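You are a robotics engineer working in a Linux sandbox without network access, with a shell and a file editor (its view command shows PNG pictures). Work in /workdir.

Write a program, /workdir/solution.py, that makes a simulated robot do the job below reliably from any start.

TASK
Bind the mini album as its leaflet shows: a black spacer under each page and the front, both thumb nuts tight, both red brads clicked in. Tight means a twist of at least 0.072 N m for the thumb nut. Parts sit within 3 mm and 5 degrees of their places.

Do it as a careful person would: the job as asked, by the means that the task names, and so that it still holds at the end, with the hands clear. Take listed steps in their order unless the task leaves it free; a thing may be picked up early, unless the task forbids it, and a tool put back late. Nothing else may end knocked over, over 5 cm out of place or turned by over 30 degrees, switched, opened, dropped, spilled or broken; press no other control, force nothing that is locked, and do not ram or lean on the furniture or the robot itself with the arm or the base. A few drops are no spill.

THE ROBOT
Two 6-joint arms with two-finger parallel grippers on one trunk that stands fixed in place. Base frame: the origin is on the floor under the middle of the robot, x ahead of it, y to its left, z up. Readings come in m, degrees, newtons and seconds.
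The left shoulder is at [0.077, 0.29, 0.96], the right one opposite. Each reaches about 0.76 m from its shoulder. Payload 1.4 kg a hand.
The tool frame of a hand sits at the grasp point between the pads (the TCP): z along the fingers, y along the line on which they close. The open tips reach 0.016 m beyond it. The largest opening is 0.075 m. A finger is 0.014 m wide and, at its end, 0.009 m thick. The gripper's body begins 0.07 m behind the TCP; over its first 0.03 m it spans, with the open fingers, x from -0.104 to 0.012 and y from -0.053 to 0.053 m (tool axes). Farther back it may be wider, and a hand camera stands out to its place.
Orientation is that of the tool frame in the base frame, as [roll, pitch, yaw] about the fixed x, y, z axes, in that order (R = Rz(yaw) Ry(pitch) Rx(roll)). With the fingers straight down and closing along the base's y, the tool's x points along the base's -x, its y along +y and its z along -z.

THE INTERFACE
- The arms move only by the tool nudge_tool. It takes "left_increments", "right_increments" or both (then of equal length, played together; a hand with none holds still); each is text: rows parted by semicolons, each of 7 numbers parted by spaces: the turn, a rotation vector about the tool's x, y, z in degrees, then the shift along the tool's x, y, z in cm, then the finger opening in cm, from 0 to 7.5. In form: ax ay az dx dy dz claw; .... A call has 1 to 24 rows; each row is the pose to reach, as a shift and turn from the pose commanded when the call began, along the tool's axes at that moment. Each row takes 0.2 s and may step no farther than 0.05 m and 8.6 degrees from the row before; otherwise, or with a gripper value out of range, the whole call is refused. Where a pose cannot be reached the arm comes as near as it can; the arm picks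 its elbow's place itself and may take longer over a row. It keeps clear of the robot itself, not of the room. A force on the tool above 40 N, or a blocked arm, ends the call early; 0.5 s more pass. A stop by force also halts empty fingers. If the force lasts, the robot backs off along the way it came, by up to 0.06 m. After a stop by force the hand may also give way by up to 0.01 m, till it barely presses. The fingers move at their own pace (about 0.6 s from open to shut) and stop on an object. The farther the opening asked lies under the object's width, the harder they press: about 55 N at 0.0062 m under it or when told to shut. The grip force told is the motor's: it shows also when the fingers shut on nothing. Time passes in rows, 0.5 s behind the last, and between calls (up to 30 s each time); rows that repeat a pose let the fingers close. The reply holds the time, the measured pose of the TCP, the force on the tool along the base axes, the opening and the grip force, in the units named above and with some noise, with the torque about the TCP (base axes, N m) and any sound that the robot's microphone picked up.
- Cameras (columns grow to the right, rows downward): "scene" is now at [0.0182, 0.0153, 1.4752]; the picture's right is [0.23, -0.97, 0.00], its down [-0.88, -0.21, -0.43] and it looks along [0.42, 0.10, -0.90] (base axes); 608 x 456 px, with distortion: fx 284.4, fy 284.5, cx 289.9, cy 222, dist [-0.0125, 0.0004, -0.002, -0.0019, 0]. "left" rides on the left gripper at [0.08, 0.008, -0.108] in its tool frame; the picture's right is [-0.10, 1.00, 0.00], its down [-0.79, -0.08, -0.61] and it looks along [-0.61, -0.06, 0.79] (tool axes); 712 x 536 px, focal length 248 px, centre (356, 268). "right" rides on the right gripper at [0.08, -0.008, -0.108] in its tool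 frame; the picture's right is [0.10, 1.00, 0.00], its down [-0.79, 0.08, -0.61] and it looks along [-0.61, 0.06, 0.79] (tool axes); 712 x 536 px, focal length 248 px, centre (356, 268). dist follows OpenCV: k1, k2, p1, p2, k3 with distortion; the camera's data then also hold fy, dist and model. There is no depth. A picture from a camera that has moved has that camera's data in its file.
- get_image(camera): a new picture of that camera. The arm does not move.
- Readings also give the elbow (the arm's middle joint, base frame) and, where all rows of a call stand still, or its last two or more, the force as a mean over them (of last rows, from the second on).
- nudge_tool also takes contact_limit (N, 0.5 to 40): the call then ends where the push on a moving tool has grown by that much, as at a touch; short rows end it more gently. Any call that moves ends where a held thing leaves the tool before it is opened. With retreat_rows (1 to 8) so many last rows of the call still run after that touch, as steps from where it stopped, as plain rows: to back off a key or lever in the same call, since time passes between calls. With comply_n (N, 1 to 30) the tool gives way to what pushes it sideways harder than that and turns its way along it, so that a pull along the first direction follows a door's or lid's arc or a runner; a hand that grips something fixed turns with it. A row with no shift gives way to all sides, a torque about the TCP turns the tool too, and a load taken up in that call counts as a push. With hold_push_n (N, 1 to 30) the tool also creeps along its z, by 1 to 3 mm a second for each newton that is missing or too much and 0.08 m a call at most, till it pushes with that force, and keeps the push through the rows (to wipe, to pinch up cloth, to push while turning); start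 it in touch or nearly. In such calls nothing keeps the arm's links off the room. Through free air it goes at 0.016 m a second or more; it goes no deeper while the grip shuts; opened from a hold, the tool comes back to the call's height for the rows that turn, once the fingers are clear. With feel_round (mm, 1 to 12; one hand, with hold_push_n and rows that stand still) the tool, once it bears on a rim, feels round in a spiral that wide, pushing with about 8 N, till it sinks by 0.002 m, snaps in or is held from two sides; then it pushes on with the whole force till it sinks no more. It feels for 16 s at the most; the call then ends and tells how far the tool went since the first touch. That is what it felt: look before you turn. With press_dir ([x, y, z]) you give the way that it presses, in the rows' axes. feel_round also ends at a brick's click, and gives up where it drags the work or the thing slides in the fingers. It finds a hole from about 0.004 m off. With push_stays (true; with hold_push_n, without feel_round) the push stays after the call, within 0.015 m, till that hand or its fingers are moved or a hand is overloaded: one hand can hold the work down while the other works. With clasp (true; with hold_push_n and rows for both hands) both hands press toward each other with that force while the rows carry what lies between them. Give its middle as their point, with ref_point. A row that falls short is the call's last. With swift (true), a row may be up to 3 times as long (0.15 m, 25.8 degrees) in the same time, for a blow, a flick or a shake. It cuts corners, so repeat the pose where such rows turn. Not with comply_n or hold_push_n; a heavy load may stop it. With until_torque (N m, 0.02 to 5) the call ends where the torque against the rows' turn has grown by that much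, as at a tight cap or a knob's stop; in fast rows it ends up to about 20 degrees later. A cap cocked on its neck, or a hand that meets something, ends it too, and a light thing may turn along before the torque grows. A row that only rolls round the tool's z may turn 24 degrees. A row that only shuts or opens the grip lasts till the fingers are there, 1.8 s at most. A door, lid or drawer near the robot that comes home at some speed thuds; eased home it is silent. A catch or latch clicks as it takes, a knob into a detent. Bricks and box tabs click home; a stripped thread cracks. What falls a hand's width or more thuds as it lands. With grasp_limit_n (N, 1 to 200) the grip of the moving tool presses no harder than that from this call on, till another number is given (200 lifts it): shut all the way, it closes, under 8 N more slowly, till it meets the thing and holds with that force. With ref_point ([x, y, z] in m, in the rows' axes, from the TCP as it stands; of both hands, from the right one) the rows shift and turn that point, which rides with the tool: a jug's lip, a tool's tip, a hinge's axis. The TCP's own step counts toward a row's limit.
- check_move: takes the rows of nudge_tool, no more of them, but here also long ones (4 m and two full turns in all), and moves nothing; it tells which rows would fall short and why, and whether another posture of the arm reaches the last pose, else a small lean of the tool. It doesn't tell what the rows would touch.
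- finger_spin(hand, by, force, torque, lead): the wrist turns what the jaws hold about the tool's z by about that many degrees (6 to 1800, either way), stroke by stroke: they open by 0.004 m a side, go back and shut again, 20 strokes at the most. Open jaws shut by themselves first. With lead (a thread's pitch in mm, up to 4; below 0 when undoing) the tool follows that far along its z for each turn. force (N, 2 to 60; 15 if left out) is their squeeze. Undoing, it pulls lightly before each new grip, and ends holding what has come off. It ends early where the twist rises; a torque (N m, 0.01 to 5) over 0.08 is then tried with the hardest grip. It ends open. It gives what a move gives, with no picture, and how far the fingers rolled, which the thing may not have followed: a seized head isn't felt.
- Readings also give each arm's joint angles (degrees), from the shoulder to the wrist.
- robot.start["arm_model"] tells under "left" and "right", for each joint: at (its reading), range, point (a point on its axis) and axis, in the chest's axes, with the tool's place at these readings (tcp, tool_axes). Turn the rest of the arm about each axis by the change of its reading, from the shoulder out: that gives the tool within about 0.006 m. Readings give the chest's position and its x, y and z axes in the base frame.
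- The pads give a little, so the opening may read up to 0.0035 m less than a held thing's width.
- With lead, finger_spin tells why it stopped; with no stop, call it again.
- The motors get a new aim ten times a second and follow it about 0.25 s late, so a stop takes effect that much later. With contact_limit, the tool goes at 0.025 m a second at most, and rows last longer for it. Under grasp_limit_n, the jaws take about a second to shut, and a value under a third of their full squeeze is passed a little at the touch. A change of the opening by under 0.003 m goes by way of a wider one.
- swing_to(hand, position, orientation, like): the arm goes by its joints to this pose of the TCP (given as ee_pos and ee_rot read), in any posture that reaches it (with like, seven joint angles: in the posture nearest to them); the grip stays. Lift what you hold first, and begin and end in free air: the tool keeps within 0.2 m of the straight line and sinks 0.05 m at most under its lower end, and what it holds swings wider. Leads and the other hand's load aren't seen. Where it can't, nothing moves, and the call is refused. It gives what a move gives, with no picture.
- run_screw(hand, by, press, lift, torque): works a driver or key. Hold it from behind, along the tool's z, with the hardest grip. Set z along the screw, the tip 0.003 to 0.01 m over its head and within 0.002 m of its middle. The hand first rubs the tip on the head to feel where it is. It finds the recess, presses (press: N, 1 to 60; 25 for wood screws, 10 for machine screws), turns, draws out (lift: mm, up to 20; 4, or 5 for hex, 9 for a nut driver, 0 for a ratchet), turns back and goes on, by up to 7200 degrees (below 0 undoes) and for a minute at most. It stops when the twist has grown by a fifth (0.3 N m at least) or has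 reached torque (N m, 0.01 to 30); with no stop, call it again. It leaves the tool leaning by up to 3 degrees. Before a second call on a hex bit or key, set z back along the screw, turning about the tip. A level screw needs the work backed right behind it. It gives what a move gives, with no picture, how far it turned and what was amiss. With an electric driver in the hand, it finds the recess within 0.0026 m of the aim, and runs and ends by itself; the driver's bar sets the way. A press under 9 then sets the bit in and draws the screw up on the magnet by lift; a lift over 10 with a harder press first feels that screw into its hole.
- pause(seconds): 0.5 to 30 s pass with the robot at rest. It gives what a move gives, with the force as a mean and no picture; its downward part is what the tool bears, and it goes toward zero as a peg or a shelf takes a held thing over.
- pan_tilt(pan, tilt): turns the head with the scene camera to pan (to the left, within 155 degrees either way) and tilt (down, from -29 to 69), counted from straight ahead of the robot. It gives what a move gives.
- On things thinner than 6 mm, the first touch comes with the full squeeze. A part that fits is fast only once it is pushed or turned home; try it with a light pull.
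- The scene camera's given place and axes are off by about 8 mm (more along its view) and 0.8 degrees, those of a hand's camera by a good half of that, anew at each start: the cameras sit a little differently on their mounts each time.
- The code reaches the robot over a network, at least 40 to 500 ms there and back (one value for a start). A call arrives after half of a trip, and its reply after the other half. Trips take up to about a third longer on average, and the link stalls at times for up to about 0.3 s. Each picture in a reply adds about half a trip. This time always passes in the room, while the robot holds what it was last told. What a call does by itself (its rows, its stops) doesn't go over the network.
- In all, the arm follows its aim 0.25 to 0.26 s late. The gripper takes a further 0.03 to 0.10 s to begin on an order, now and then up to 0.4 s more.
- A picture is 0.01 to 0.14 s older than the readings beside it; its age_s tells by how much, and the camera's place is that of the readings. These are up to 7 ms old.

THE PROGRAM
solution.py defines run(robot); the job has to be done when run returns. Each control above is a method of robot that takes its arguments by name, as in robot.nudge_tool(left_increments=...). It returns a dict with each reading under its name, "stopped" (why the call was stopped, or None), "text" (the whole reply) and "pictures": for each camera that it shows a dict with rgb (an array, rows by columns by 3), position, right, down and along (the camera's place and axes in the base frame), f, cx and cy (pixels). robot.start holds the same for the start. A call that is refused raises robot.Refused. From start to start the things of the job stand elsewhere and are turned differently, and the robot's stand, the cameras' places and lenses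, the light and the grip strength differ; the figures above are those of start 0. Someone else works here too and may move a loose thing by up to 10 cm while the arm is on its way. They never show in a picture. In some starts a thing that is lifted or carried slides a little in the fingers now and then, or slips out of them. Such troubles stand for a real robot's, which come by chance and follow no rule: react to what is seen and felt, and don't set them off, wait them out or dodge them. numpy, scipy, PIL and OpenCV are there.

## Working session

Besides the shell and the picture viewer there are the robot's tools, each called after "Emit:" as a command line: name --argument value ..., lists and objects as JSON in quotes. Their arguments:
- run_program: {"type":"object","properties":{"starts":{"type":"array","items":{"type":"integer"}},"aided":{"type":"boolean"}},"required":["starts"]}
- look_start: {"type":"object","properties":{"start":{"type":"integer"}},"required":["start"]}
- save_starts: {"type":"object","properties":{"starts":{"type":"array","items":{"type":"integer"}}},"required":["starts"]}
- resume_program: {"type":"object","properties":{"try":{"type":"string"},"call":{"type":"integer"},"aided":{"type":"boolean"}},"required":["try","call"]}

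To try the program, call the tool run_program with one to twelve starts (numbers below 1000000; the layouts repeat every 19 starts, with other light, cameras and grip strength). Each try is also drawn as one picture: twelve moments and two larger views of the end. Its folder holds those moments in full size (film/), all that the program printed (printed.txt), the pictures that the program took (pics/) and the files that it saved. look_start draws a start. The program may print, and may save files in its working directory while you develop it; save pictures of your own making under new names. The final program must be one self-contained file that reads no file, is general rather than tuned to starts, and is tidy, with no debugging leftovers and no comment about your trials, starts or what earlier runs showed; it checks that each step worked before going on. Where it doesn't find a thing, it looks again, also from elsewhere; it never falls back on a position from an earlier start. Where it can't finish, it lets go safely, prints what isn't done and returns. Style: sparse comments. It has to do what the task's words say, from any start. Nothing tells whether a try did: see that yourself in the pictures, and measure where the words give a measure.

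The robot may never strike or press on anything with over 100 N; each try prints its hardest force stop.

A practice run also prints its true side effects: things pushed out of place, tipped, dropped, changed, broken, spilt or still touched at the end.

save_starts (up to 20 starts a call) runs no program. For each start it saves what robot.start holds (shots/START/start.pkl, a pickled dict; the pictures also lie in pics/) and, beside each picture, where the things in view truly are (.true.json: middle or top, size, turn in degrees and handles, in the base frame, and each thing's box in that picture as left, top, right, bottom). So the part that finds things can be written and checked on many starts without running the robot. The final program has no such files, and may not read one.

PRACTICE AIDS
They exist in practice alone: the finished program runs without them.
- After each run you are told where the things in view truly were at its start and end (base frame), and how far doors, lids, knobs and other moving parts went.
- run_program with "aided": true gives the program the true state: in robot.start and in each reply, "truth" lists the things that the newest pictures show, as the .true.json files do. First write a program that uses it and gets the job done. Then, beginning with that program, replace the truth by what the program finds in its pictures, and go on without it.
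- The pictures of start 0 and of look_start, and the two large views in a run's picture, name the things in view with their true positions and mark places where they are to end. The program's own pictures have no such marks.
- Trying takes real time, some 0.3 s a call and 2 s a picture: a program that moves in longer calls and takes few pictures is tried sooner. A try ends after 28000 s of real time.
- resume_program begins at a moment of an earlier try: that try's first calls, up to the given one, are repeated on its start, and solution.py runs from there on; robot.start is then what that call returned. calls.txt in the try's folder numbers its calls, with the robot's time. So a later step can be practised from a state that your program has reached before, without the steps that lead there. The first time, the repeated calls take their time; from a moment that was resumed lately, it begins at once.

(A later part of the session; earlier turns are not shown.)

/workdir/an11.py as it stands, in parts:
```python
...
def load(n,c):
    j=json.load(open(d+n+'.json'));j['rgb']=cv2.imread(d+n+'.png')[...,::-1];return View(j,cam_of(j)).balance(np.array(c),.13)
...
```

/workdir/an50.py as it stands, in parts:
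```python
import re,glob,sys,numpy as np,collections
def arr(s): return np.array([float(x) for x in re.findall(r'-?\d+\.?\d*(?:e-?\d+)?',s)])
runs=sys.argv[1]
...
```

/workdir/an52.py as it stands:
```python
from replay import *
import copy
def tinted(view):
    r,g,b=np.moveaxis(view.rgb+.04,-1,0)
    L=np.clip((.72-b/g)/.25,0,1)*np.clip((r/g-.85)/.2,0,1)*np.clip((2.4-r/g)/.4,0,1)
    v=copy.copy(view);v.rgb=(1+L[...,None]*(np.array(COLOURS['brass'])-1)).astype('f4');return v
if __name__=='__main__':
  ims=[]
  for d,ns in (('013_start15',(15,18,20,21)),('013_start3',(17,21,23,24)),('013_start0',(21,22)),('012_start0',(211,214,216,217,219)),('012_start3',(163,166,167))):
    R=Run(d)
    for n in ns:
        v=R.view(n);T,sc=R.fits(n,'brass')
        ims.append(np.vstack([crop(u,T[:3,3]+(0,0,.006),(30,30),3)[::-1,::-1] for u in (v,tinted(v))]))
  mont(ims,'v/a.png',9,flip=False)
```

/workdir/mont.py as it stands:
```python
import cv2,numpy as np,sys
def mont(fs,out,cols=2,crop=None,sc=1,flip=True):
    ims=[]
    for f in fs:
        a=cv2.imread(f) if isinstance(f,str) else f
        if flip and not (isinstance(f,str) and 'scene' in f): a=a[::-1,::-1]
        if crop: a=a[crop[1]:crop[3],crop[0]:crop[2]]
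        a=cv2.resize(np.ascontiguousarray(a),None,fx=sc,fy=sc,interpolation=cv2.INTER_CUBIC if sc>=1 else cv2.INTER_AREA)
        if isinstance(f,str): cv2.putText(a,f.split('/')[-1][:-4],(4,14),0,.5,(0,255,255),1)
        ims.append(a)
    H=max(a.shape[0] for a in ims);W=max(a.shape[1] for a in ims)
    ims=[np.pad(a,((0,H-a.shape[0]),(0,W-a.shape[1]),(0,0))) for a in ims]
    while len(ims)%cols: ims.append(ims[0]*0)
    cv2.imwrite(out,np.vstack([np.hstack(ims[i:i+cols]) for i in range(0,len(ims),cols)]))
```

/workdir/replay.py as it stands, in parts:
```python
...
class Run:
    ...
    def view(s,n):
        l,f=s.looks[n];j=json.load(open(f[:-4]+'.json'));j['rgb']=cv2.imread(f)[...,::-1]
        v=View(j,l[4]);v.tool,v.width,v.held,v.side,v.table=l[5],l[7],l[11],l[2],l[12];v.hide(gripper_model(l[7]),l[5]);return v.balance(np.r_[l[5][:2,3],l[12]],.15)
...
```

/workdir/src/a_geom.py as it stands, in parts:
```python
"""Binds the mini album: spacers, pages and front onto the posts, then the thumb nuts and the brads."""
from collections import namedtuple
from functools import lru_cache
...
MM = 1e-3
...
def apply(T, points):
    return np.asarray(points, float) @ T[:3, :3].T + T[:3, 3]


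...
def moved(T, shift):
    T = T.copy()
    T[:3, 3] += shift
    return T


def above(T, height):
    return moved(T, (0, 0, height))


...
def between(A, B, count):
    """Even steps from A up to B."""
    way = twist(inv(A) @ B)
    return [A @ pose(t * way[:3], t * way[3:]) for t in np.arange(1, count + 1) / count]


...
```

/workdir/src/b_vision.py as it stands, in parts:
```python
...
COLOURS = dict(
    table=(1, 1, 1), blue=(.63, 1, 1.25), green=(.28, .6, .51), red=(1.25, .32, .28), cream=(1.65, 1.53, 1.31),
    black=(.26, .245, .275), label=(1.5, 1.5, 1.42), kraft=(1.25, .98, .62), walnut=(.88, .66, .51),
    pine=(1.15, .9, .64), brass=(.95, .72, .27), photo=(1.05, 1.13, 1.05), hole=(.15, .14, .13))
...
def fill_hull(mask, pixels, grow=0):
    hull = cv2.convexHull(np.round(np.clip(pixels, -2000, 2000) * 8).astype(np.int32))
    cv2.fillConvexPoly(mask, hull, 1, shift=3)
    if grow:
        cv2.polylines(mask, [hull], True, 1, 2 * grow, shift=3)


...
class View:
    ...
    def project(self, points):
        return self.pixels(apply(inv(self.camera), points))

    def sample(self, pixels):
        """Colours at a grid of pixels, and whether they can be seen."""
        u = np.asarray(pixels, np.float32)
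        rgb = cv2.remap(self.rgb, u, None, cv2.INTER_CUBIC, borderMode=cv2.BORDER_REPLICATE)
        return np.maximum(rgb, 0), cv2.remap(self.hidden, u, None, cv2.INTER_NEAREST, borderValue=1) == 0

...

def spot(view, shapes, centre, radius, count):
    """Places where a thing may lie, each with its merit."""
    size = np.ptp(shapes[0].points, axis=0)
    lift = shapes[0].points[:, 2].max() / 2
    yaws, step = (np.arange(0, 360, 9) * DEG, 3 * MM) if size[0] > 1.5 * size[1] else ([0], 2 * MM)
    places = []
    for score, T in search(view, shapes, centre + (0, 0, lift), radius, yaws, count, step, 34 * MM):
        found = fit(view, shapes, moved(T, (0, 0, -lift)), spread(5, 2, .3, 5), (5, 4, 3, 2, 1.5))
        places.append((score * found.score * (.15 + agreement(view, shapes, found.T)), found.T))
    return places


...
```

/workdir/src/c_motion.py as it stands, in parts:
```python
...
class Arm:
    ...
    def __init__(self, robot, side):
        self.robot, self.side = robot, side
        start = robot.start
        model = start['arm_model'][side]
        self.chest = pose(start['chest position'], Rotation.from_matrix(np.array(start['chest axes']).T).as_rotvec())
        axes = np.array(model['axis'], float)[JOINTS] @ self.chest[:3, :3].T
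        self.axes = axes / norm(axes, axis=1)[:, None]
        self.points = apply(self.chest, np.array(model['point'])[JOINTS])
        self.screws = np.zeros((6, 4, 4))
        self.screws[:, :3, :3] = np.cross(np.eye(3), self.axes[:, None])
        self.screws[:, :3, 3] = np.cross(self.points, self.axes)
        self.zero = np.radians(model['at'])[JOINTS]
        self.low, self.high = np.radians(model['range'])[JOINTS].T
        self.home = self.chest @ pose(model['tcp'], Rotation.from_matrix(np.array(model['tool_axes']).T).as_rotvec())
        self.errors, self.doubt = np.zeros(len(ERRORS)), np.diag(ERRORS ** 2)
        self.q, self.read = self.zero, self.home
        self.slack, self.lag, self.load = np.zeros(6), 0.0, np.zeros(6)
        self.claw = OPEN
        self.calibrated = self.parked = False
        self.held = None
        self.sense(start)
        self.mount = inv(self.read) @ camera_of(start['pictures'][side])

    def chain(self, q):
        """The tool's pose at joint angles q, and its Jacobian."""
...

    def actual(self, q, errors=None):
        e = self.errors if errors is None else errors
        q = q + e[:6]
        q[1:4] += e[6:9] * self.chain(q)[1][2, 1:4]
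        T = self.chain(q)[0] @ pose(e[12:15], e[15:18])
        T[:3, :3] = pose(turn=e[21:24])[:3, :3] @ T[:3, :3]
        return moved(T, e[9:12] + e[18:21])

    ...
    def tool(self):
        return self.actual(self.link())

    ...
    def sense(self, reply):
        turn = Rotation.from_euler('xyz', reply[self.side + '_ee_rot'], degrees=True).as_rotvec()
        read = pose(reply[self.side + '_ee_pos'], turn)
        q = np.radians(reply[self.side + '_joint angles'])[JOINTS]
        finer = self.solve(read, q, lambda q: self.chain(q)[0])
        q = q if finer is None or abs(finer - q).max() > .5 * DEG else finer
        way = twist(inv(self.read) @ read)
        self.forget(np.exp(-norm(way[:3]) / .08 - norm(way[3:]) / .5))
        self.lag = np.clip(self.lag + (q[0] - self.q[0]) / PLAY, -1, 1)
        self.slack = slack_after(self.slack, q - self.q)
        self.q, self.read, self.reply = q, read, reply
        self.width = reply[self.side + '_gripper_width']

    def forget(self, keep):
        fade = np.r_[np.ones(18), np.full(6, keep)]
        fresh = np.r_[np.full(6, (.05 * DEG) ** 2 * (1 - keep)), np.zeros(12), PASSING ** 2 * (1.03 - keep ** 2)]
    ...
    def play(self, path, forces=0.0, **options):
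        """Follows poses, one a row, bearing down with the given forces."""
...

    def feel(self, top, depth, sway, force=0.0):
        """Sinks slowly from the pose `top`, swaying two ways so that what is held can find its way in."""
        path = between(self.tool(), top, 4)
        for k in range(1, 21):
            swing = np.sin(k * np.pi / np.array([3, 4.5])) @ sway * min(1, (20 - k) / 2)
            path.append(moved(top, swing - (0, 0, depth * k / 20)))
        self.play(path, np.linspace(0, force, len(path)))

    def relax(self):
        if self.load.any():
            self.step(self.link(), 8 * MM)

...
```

```bash
cd /workdir; ls; cat tr.sh st.sh; cat replay.py; cat ov.py
```

```text
P.pkl
__pycache__
an1.py
an10.py
an11.py
an12.py
an13.py
an14.py
an15.py
an16.py
an17.py
an18.py
an19.py
an2.py
an20.py
an21.py
an22.py
an23.py
an24.py
an25.py
an3.py
an30.npz
an30.py
an31.py
an32.py
an33.py
an34.py
an35.py
an36.py
an37.py
an38.py
an39.py
an4.py
an40.py
an41.py
an42.py
an43.py
an44.py
an45.py
an46.py
an47.py
an48.py
an49.py
an5.py
an50.py
an51.py
an52.py
an53.py
an6.py
an7.py
an8.py
an9.py
build.sh
cal.pkl
dims.py
kin.py
lib.py
lint.py
mont.py
ov.py
pics
replay.py
res.sh
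runs
scenes.py
shots
solution.py
src
src_v1
src_v2
src_v3
st.sh
start0
tr.sh
v
x1.py
x2.py
xs.py
#!/bin/bash
# tr.sh RUN from to [cols]
awk -v a=$2 -v b=$3 '$1+0>=a && $1+0<=b' /workdir/runs/$1/trace.txt | grep -v "learn\|walnut" | sed 's/  */ /g; s/\[ /[/g; s/ \]/]/g' | cut -c1-${4:-150}
#!/bin/bash
# st.sh RUN from to : compact threading trace
./tr.sh $1 $2 $3 200 | grep -v " go " | awk '/ o[0-9]+ /{o=$2; f=$4} /feel/{s=$4 $5} /play ->/{sub(/.*off /,""); sub(/ M .*/,""); p=$0} /check ->/{t=$1; sub(/.*-> /,""); print t, o, f, s, $0, "|", p; p="";s=""} /====|plan|seated|TROUBLE/{print}'
from lib import *
import os
class Run:
    def __init__(s,d):
        s.d=d='runs/'+d;s.L=pickle.load(open(d+'/log.pkl','rb'));s.looks={}
        P=sorted([f for f in os.listdir(d+'/pics') if f.endswith('.png') and 'scene' not in f and not f.startswith('000')],key=lambda f:int(f.split('_')[0]))
        for l,f in zip([l for l in s.L if l[0]=='look'],P): s.looks[l[1]]=(l,d+'/pics/'+f)
    def view(s,n):
        l,f=s.looks[n];j=json.load(open(f[:-4]+'.json'));j['rgb']=cv2.imread(f)[...,::-1]
        v=View(j,l[4]);v.tool,v.width,v.held,v.side,v.table=l[5],l[7],l[11],l[2],l[12];v.hide(gripper_model(l[7]),l[5]);return v.balance(np.r_[l[5][:2,3],l[12]],.15)
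    def fits(s,n,colour):
        F=[l for l in s.L if l[0]=='fit' and l[1]==n and l[2][0]==colour]
        l=max(F,key=lambda l:l[5][2]);return s.looks[n][0][4]@inv(l[3])@l[5][0],l[5][2]
def crop(v,p,r,sc=6,gain=125):
    u=v.project(np.array(p)).astype(int);im=np.clip(v.rgb[...,::-1]*gain,0,255).astype('u1');im=np.pad(im,((200,200),(200,200),(0,0)));u=u+200
    return cv2.resize(im[u[1]-r[1]:u[1]+r[1],u[0]-r[0]:u[0]+r[0]],None,fx=sc,fy=sc,interpolation=cv2.INTER_CUBIC)
# ov.py RUN n,n,n [x0 y0 x1 y1] [scale] [cols]
import sys,cv2,numpy as np
from mont import mont
a=sys.argv
d=a[1];ns=[int(x) for x in a[2].split(',')]
crop=tuple(int(x) for x in a[3:7]) if len(a)>6 else None
sc=float(a[7]) if len(a)>7 else .5;cols=int(a[8]) if len(a)>8 else 3
mont([f'runs/{d}/o{n:03d}.jpg' for n in ns],'v/a.png',cols,crop,sc,False)
print(cv2.imread('v/a.png').shape,cv2.imread(f'runs/{d}/o{ns[0]:03d}.jpg').shape)
```

```bash
cd /workdir && ls runs | tail -40 | tr '\n' ' '; ls shots/0 shots/0/pics; python3 -c "
import json
j=json.load(open('shots/0/pics/000_scene.true.json'))
print(json.dumps(j)[:3500])"; cat an53.py; cat lib.py
```

```text
002_start0 003_start0 003_start3 004_start0 005_start0 006_start0 006_start3 007_start0 007_start3 007_start9 008_start0 008_start9 009_start0 009_start12 009_start3 009_start7 010_start7 011_start3 012_start0 012_start11 012_start12 012_start18 012_start3 012_start4 012_start5 012_start7 013_start0 013_start1 013_start10 013_start11 013_start13 013_start15 013_start16 013_start18 013_start2 013_start3 013_start6 013_start8 shots/0:
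pics
start.pkl

shots/0/pics:
000_left.json
000_left.png
000_left.true.json
000_right.json
000_right.png
000_right.true.json
000_scene.json
000_scene.png
000_scene.true.json
{"time_s": 0.0, "things": [{"name": "spacer strip", "centre": [0.412, 0.16, 0.76], "size": [0.125, 0.016, 0.004], "yaw": 38.0, "tilt": 0, "foot_top_z": [0.758, 0.762], "box": [262, 183, 284, 219]}, {"name": "album page", "centre": [0.259, 0.115, 0.761], "size": [0.125, 0.058, 0.006], "yaw": -143.0, "tilt": 0, "foot_top_z": [0.758, 0.764], "box": [255, 229, 293, 279]}, {"name": "spacer strip", "centre": [0.441, 0.123, 0.76], "size": [0.125, 0.016, 0.004], "yaw": 38.0, "tilt": 0, "foot_top_z": [0.758, 0.762], "box": [276, 177, 300, 213]}, {"name": "album page", "centre": [0.59, -0.182, 0.761], "size": [0.125, 0.058, 0.006], "yaw": 58.0, "tilt": 0, "foot_top_z": [0.758, 0.764]}, {"name": "spacer strip", "centre": [0.47, 0.086, 0.76], "size": [0.125, 0.016, 0.004], "yaw": 38.0, "tilt": 0, "foot_top_z": [0.758, 0.762], "box": [291, 173, 314, 207]}, {"name": "album page", "centre": [0.514, -0.134, 0.761], "size": [0.125, 0.058, 0.006], "yaw": 58.0, "tilt": 0, "foot_top_z": [0.758, 0.764], "box": [356, 173, 397, 211]}, {"name": "spacer strip", "centre": [0.498, 0.049, 0.76], "size": [0.125, 0.016, 0.004], "yaw": 38.0, "tilt": 0, "foot_top_z": [0.758, 0.762], "box": [306, 166, 329, 201]}, {"name": "album page", "centre": [0.206, 0.188, 0.761], "size": [0.125, 0.058, 0.006], "yaw": -143.0, "tilt": 0, "foot_top_z": [0.758, 0.764], "box": [223, 241, 257, 278]}, {"name": "spacer strip", "centre": [0.527, 0.012, 0.76], "size": [0.125, 0.016, 0.004], "yaw": 38.0, "tilt": 0, "foot_top_z": [0.758, 0.762], "box": [319, 161, 343, 196]}, {"name": "album front", "centre": [0.328, 0.275, 0.759], "size": [0.125, 0.058, 0.003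], "yaw": -45.0, "tilt": 0, "foot_top_z": [0.758, 0.761], "box": [199, 199, 249, 237]}, {"name": "thumb nut", "centre": [0.578, -0.046, 0.752], "size": [0.018, 0.018, 0.014], "yaw": -148.0, "tilt": 0, "foot_top_z": [0.745, 0.758], "box": [348, 166, 355, 173]}, {"name": "berry brad", "centre": [0.624, -0.009, 0.757], "size": [0.015, 0.015, 0.016], "yaw": -148.0, "tilt": 0, "foot_top_z": [0.749, 0.766], "box": [340, 151, 345, 157]}, {"name": "thumb nut", "centre": [0.683, -0.138, 0.752], "size": [0.018, 0.018, 0.014], "yaw": -134.0, "tilt": 0, "foot_top_z": [0.745, 0.758], "box": [382, 146, 389, 152]}, {"name": "berry brad", "centre": [0.65, -0.052, 0.757], "size": [0.015, 0.015, 0.016], "yaw": -148.0, "tilt": 0, "foot_top_z": [0.749, 0.766]}, {"name": "page rest", "centre": [0.233, 0.152, 0.751], "size": [0.16, 0.072, 0.013], "yaw": -53.0, "tilt": 0, "foot_top_z": [0.745, 0.758], "box": [224, 238, 292, 277]}, {"name": "album back", "centre": [0.377, -0.026, 0.778], "size": [0.125, 0.058, 0.042], "yaw": -45.0, "tilt": 0, "foot_top_z": [0.757, 0.799], "box": [310, 205, 359, 245]}]}
from an52 import *
def album_of(R): 
    l=[l for l in R.L if l[0]=='fit' and l[2][0]=='walnut'][-1];return l[4]
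for d,ns,h in (('013_start15',(20,21),3.7),('013_start3',(20,21,22,23),3.7),('013_start3',(78,79,80,81),3.7),('013_start0',(20,21,22),3.7),('012_start0',(213,214,215,216),31),('012_start3',(161,162,163,164),31)):
    R=Run(d);print(d)
    for n in ns:
        try: A,s=R.fits(n,'walnut');T,sc=R.fits(n,'brass')
        except Exception as e: print(n,'no');continue
        v=R.view(n);v.camera=inv(A)@v.camera;T=inv(A)@T;T=level(np.r_[T[:2,3],h*MM],0)
        t=tinted(v);sig=spread(4,.01,.01,.01)
        T0=above(search(t,nut_model(),T[:3,3]+(0,0,.006),.02,[0])[0][1],-.006)
        a=fit(t,nut_model(),T0,sig,(8,6,4,3,2));b=fit(v,nut_model(),a.T,sig,(2,1.5,1.5));c=fit(v,nut_model(),a.T,sig,(3,2,1.5));e=fit(v,nut_model(),b.T,spread(4,4,.01,.01),(2,1.5,1.5))
        print(n,T0[:2,3]*1000,a.T[:2,3]*1000,round(a.score,2),b.T[:2,3]*1000,round(b.score,2),c.T[:2,3]*1000,round(c.score,2),'free',e.T[:3,3]*1000)
import glob,pickle,json
from scipy.optimize import least_squares
src=''.join(open(f).read() for f in sorted(glob.glob('/workdir/src/[a-y]_*.py')))
exec(compile(src,'sol','exec'))
np.set_printoptions(suppress=True,linewidth=200,precision=2)
from mont import mont
def cam_of(pic):
    T=np.eye(4);T[:3,:3]=Rotation.from_matrix(np.array([pic['right'],pic['down'],pic['along']]).T).as_matrix();T[:3,3]=pic['position'];return T
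def draw(view,items,sc=3,pad=15):
    im=cv2.resize(np.clip(view.rgb[...,::-1]*125,0,255).astype('u1'),None,fx=sc,fy=sc,interpolation=cv2.INTER_CUBIC);U=[]
    hid=cv2.resize(view.hidden,None,fx=sc,fy=sc,interpolation=cv2.INTER_NEAREST)
    cv2.drawContours(im,cv2.findContours(hid,cv2.RETR_LIST,cv2.CHAIN_APPROX_NONE)[0],-1,(255,0,255),1)
    for shapes,T in items:
        C=inv(view.camera)@T
        for s,p,n in outline(view,shapes,C):
            if len(p)<3: continue
            u=view.pixels(apply(C,p));o,w=trace(view,s,u,n,2);U.append(u)
            for a,b,c in zip(u,o,w): cv2.circle(im,tuple(np.round(((a+.5)*sc-.5)*4).astype(int)),3,(0,255,0) if c>.3 and abs(b)<1 else (0,0,255),-1,cv2.LINE_AA,2)
    if not U: return im[::sc,::sc]
    U=np.vstack(U);a=np.maximum(U.min(0)-pad,0).astype(int)*sc;b=(U.max(0)+pad).astype(int)*sc
    return im[a[1]:b[1],a[0]:b[0]]
```

```bash
cd /workdir && ls runs/013_0 | head -5; grep -n "====" runs/013_0/trace.txt | head; ./tr.sh 013_0 100 330 170 | head -120
```

```text
ls: cannot access 'runs/013_0': No such file or directory
grep: runs/013_0/trace.txt: No such file or directory
awk: fatal: cannot open file `/workdir/runs/013_0/trace.txt' for reading: No such file or directory
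```

```bash
cd /workdir && grep -n "====" runs/013_start0/trace.txt | head; ./tr.sh 013_start0 150 300 170 | head -90; cat an52.py
```

```text
46:   58  screw_on ==== nut call 29
79:   97  screw_on ==== nut call 59
102:  110  screw_on ==== nut call 69
111:  110  screw_on ==== nut call 70
127:  126  screw_on ==== nut call 79
150:  151  screw_on ==== nut call 95
158:  154  screw_on ==== nut call 96
166:  156  screw_on ==== nut call 97
174:  157  screw_on ==== nut call 98
182:  159  screw_on ==== nut call 99
 151 o032 brass 0.71 14 [2.06 -1.89 0.85 -0. 0. -0.04] (5 fits)
 151 go -> [432. 222. 911.] x1 off [1.78 -1.39 -1.53] [-0.03 0.11 -0.7] F [0.8, -0.5, 0.6] w 75.0
 151 o033 brass 1.0 18 [2.4 -4.21 0.79 0.01 0.01 0.44] (5 fits)
 151 find -> [537.8 292.6 760.5] yaw 0.0 lean 0.0
 151 screw_on ==== nut call 95
 151 plan -> nut cost 14 left grip [-0. 0. 19.] tilt 0
 154 TEXT stopped in row 7 (left hand): the force on the tool passed its limit at 54 N (the readings are from after the stop); the commanded pose is now the measured one
 154 STOPPED stopped in row 7 (left hand): the force on the tool passed its limit at 54 N (the readings are from after the stop); the commanded pose is now the measured o
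 154 go TROUBLE the left arm was stopped: stopped in row 7 (left hand): the force on the tool passed its limit at 54 N (the readings are from after the stop); the command
 154 screw_on TROUBLE the left arm was stopped: stopped in row 7 (left hand): the force on the tool passed its limit at 54 N (the readings are from after the stop); the c
 154 recover nut
 154 recover -> [537.8 292.6 760.5] yaw 0.0 lean 0.0
 154 screw_on ==== nut call 96
 154 plan -> nut cost 14 left grip [-0. 0. 19.] tilt 0
 156 TEXT stopped in row 5 (left hand): the force on the tool passed its limit at 45 N (the readings are from after the stop); the commanded pose is now the measured one
 156 STOPPED stopped in row 5 (left hand): the force on the tool passed its limit at 45 N (the readings are from after the stop); the commanded pose is now the measured o
 156 go TROUBLE the left arm was stopped: stopped in row 5 (left hand): the force on the tool passed its limit at 45 N (the readings are from after the stop); the command
 156 screw_on TROUBLE the left arm was stopped: stopped in row 5 (left hand): the force on the tool passed its limit at 45 N (the readings are from after the stop); the c
 156 recover nut
 156 recover -> [537.8 292.6 760.5] yaw 0.0 lean 0.0
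 156 screw_on ==== nut call 97
 156 plan -> nut cost 14 left grip [-0. 0. 19.] tilt 0
 157 TEXT stopped in row 5 (left hand): the force on the tool passed its limit at 47 N (the readings are from after the stop); the commanded pose is now the measured one
 157 STOPPED stopped in row 5 (left hand): the force on the tool passed its limit at 47 N (the readings are from after the stop); the commanded pose is now the measured o
 157 go TROUBLE the left arm was stopped: stopped in row 5 (left hand): the force on the tool passed its limit at 47 N (the readings are from after the stop); the command
 157 screw_on TROUBLE the left arm was stopped: stopped in row 5 (left hand): the force on the tool passed its limit at 47 N (the readings are from after the stop); the c
 157 recover nut
 157 recover -> [537.8 292.6 760.5] yaw 0.0 lean 0.0
 157 screw_on ==== nut call 98
 157 plan -> nut cost 14 left grip [-0. 0. 19.] tilt 0
 159 TEXT stopped in row 5 (left hand): the force on the tool passed its limit at 44 N (the readings are from after the stop); the commanded pose is now the measured one
 159 STOPPED stopped in row 5 (left hand): the force on the tool passed its limit at 44 N (the readings are from after the stop); the commanded pose is now the measured o
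 159 go TROUBLE the left arm was stopped: stopped in row 5 (left hand): the force on the tool passed its limit at 44 N (the readings are from after the stop); the command
 159 screw_on TROUBLE the left arm was stopped: stopped in row 5 (left hand): the force on the tool passed its limit at 44 N (the readings are from after the stop); the c
 159 recover nut
 159 recover -> [537.8 292.6 760.5] yaw 0.0 lean 0.0
 159 screw_on ==== nut call 99
 159 plan -> nut cost 14 left grip [-0. 0. 19.] tilt 0
 163 TEXT stopped in row 5 (left hand): the force on the tool passed its limit at 42 N (the readings are from after the stop); the commanded pose is now the measured one
 163 STOPPED stopped in row 5 (left hand): the force on the tool passed its limit at 42 N (the readings are from after the stop); the commanded pose is now the measured o
 163 go TROUBLE the left arm was stopped: stopped in row 5 (left hand): the force on the tool passed its limit at 42 N (the readings are from after the stop); the command
 163 screw_on TROUBLE the left arm was stopped: stopped in row 5 (left hand): the force on the tool passed its limit at 42 N (the readings are from after the stop); the c
 163 recover nut
 163 recover -> [537.8 292.6 760.5] yaw 0.0 lean 0.0
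 163 Traceback (most recent call last):
from replay import *
import copy
def tinted(view):
    r,g,b=np.moveaxis(view.rgb+.04,-1,0)
    L=np.clip((.72-b/g)/.25,0,1)*np.clip((r/g-.85)/.2,0,1)*np.clip((2.4-r/g)/.4,0,1)
    v=copy.copy(view);v.rgb=(1+L[...,None]*(np.array(COLOURS['brass'])-1)).astype('f4');return v
if __name__=='__main__':
  ims=[]
  for d,ns in (('013_start15',(15,18,20,21)),('013_start3',(17,21,23,24)),('013_start0',(21,22)),('012_start0',(211,214,216,217,219)),('012_start3',(163,166,167))):
    R=Run(d)
    for n in ns:
        v=R.view(n);T,sc=R.fits(n,'brass')
        ims.append(np.vstack([crop(u,T[:3,3]+(0,0,.006),(30,30),3)[::-1,::-1] for u in (v,tinted(v))]))
  mont(ims,'v/a.png',9,flip=False)
```

```bash
cd /workdir && cp -r src src_v4 && grep -h "heard" runs/013_start*/trace.txt runs/012*/trace.txt | sed 's/^ *[0-9]* *//' | sort | uniq -c | sort -rn | head; python3 - <<'E'
import re
def sub(f,a,b,n=1):
    s=open(f).read(); assert s.count(a)>=1,(f,a); assert n==0 or s.count(a)==n,(f,a,s.count(a)); open(f,'w').write(s.replace(a,b))
B='src/b_vision.py';C='src/c_motion.py';D='src/d_task.py';E='src/e_knobs.py'
sub(B,'''def spot(view,''','''def hue(rgb):
    rgb = np.asarray(rgb) + .04
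    return np.log(rgb[..., ::2] / rgb[..., 1:2])


def lock_on(view, shapes, T, shifts):
    """The shifted pose at which a small coloured thing covers most of its hue, and the share that it covers."""
    points = apply(T, shapes[0].points)
    mask = np.zeros_like(view.hidden)
    fill_hull(mask, view.project(points))
    inside = np.argwhere(mask)[:, ::-1]
    if len(inside) < 12:
        return T, 0.0
    inside = inside[np.linspace(0, len(inside) - 1, min(len(inside), 400)).astype(int)]
    moves = view.project(points.mean(0) + shifts) - view.project(points.mean(0))
    rgb, seen = view.sample(inside + moves[:, None])
    own = hue(COLOURS[shapes[0].colour])
    along, across = np.moveaxis(hue(rgb) @ np.c_[own, own[::-1] * (1, -1)] / (own @ own), -1, 0)
    like = np.clip((along - .4) / .3, 0, 1) * np.clip((.75 - abs(across)) / .3, 0, 1)
    k = ((like - .5) * seen).sum(1).argmax()
    return moved(T, shifts[k]), (like * seen)[k].sum() / max(seen[k].sum(), len(inside) / 4)


def sideways(radius):
    ticks = np.linspace(-radius, radius, 19)
    return np.array([(x, y, 0) for x in ticks for y in ticks])


def upward(least, most):
    return np.outer(np.arange(least, most, .25 * MM), (0, 0, 1))


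def spot(view,''')
sub(C,'''    def actual(self, q''','''    def nominal(self, q):
        return self.chain(q)[0]

    def actual(self, q''')
s=open(C).read()
head,tail=s.split('    def actual(self, q')
tail=tail.replace('lambda q: self.chain(q)[0]','self.nominal')
tail=re.sub(r'self\.chain\(((?:[^()]|\([^()]*\))*)\)\[0\]',r'self.nominal(\1)',tail)
open(C,'w').write(head+'    def actual(self, q'+tail)
s=open(C).read()
a=s.index('    def feel(');b=s.index('    def relax')
s=s[:a]+'''    def feel(self, contact, sway, force, phase):
        """Sinks to the pose where what is held catches, and bears down more and more while it sways two ways."""
        path = between(self.tool(), above(contact, 2.5 * MM), 3)
        for k in range(1, 22):
            swing = np.sin(phase + 2 * np.pi * k / np.array([5, 14])) @ sway * min(1, k / 2, (21 - k) / 2)
            path.append(above(moved(contact, swing), 2.5 * MM * max(1 - k / 6, 0)))
        self.play(path, force * np.clip((np.arange(24) - 8) / 14, 0, 1))

'''+s[b:]
open(C,'w').write(s)
sub(C,'''        self.width = reply[self.side + '_gripper_width']
''','''        self.width = reply[self.side + '_gripper_width']
        for word in re.findall('snap|click|pop', ' '.join(re.findall('heard:.*', reply['text']))):
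            self.clicked = word != 'pop'
''')
sub(C,'self.calibrated = self.parked = False','self.calibrated = self.parked = self.clicked = False')
sub('src/a_geom.py','from collections','import re\nfrom collections')
E
grep -n "nominal" src/c_motion.py
```

```text
      4 TEXT heard: snap
      2 TEXT heard: pop
75:    def nominal(self, q):
82:        T = self.nominal(q) @ pose(e[12:15], e[15:18])
114:        change = np.subtract(bearings(target), bearings(self.nominal(q)))
123:        for T in (moved(target, -self.errors[9:12]), self.nominal(q)):
134:        finer = self.solve(read, q, self.nominal)
177:        first, last = self.nominal(begin), self.nominal(aim)
178:        way = [self.nominal(begin + t * (aim - begin)) for t in np.linspace(0, 1, 9)]
184:            T = self.nominal(begin + t * (aim - begin))
216:        first = self.nominal(self.command())
224:            rows.append(inv(first) @ self.nominal(aim))
```

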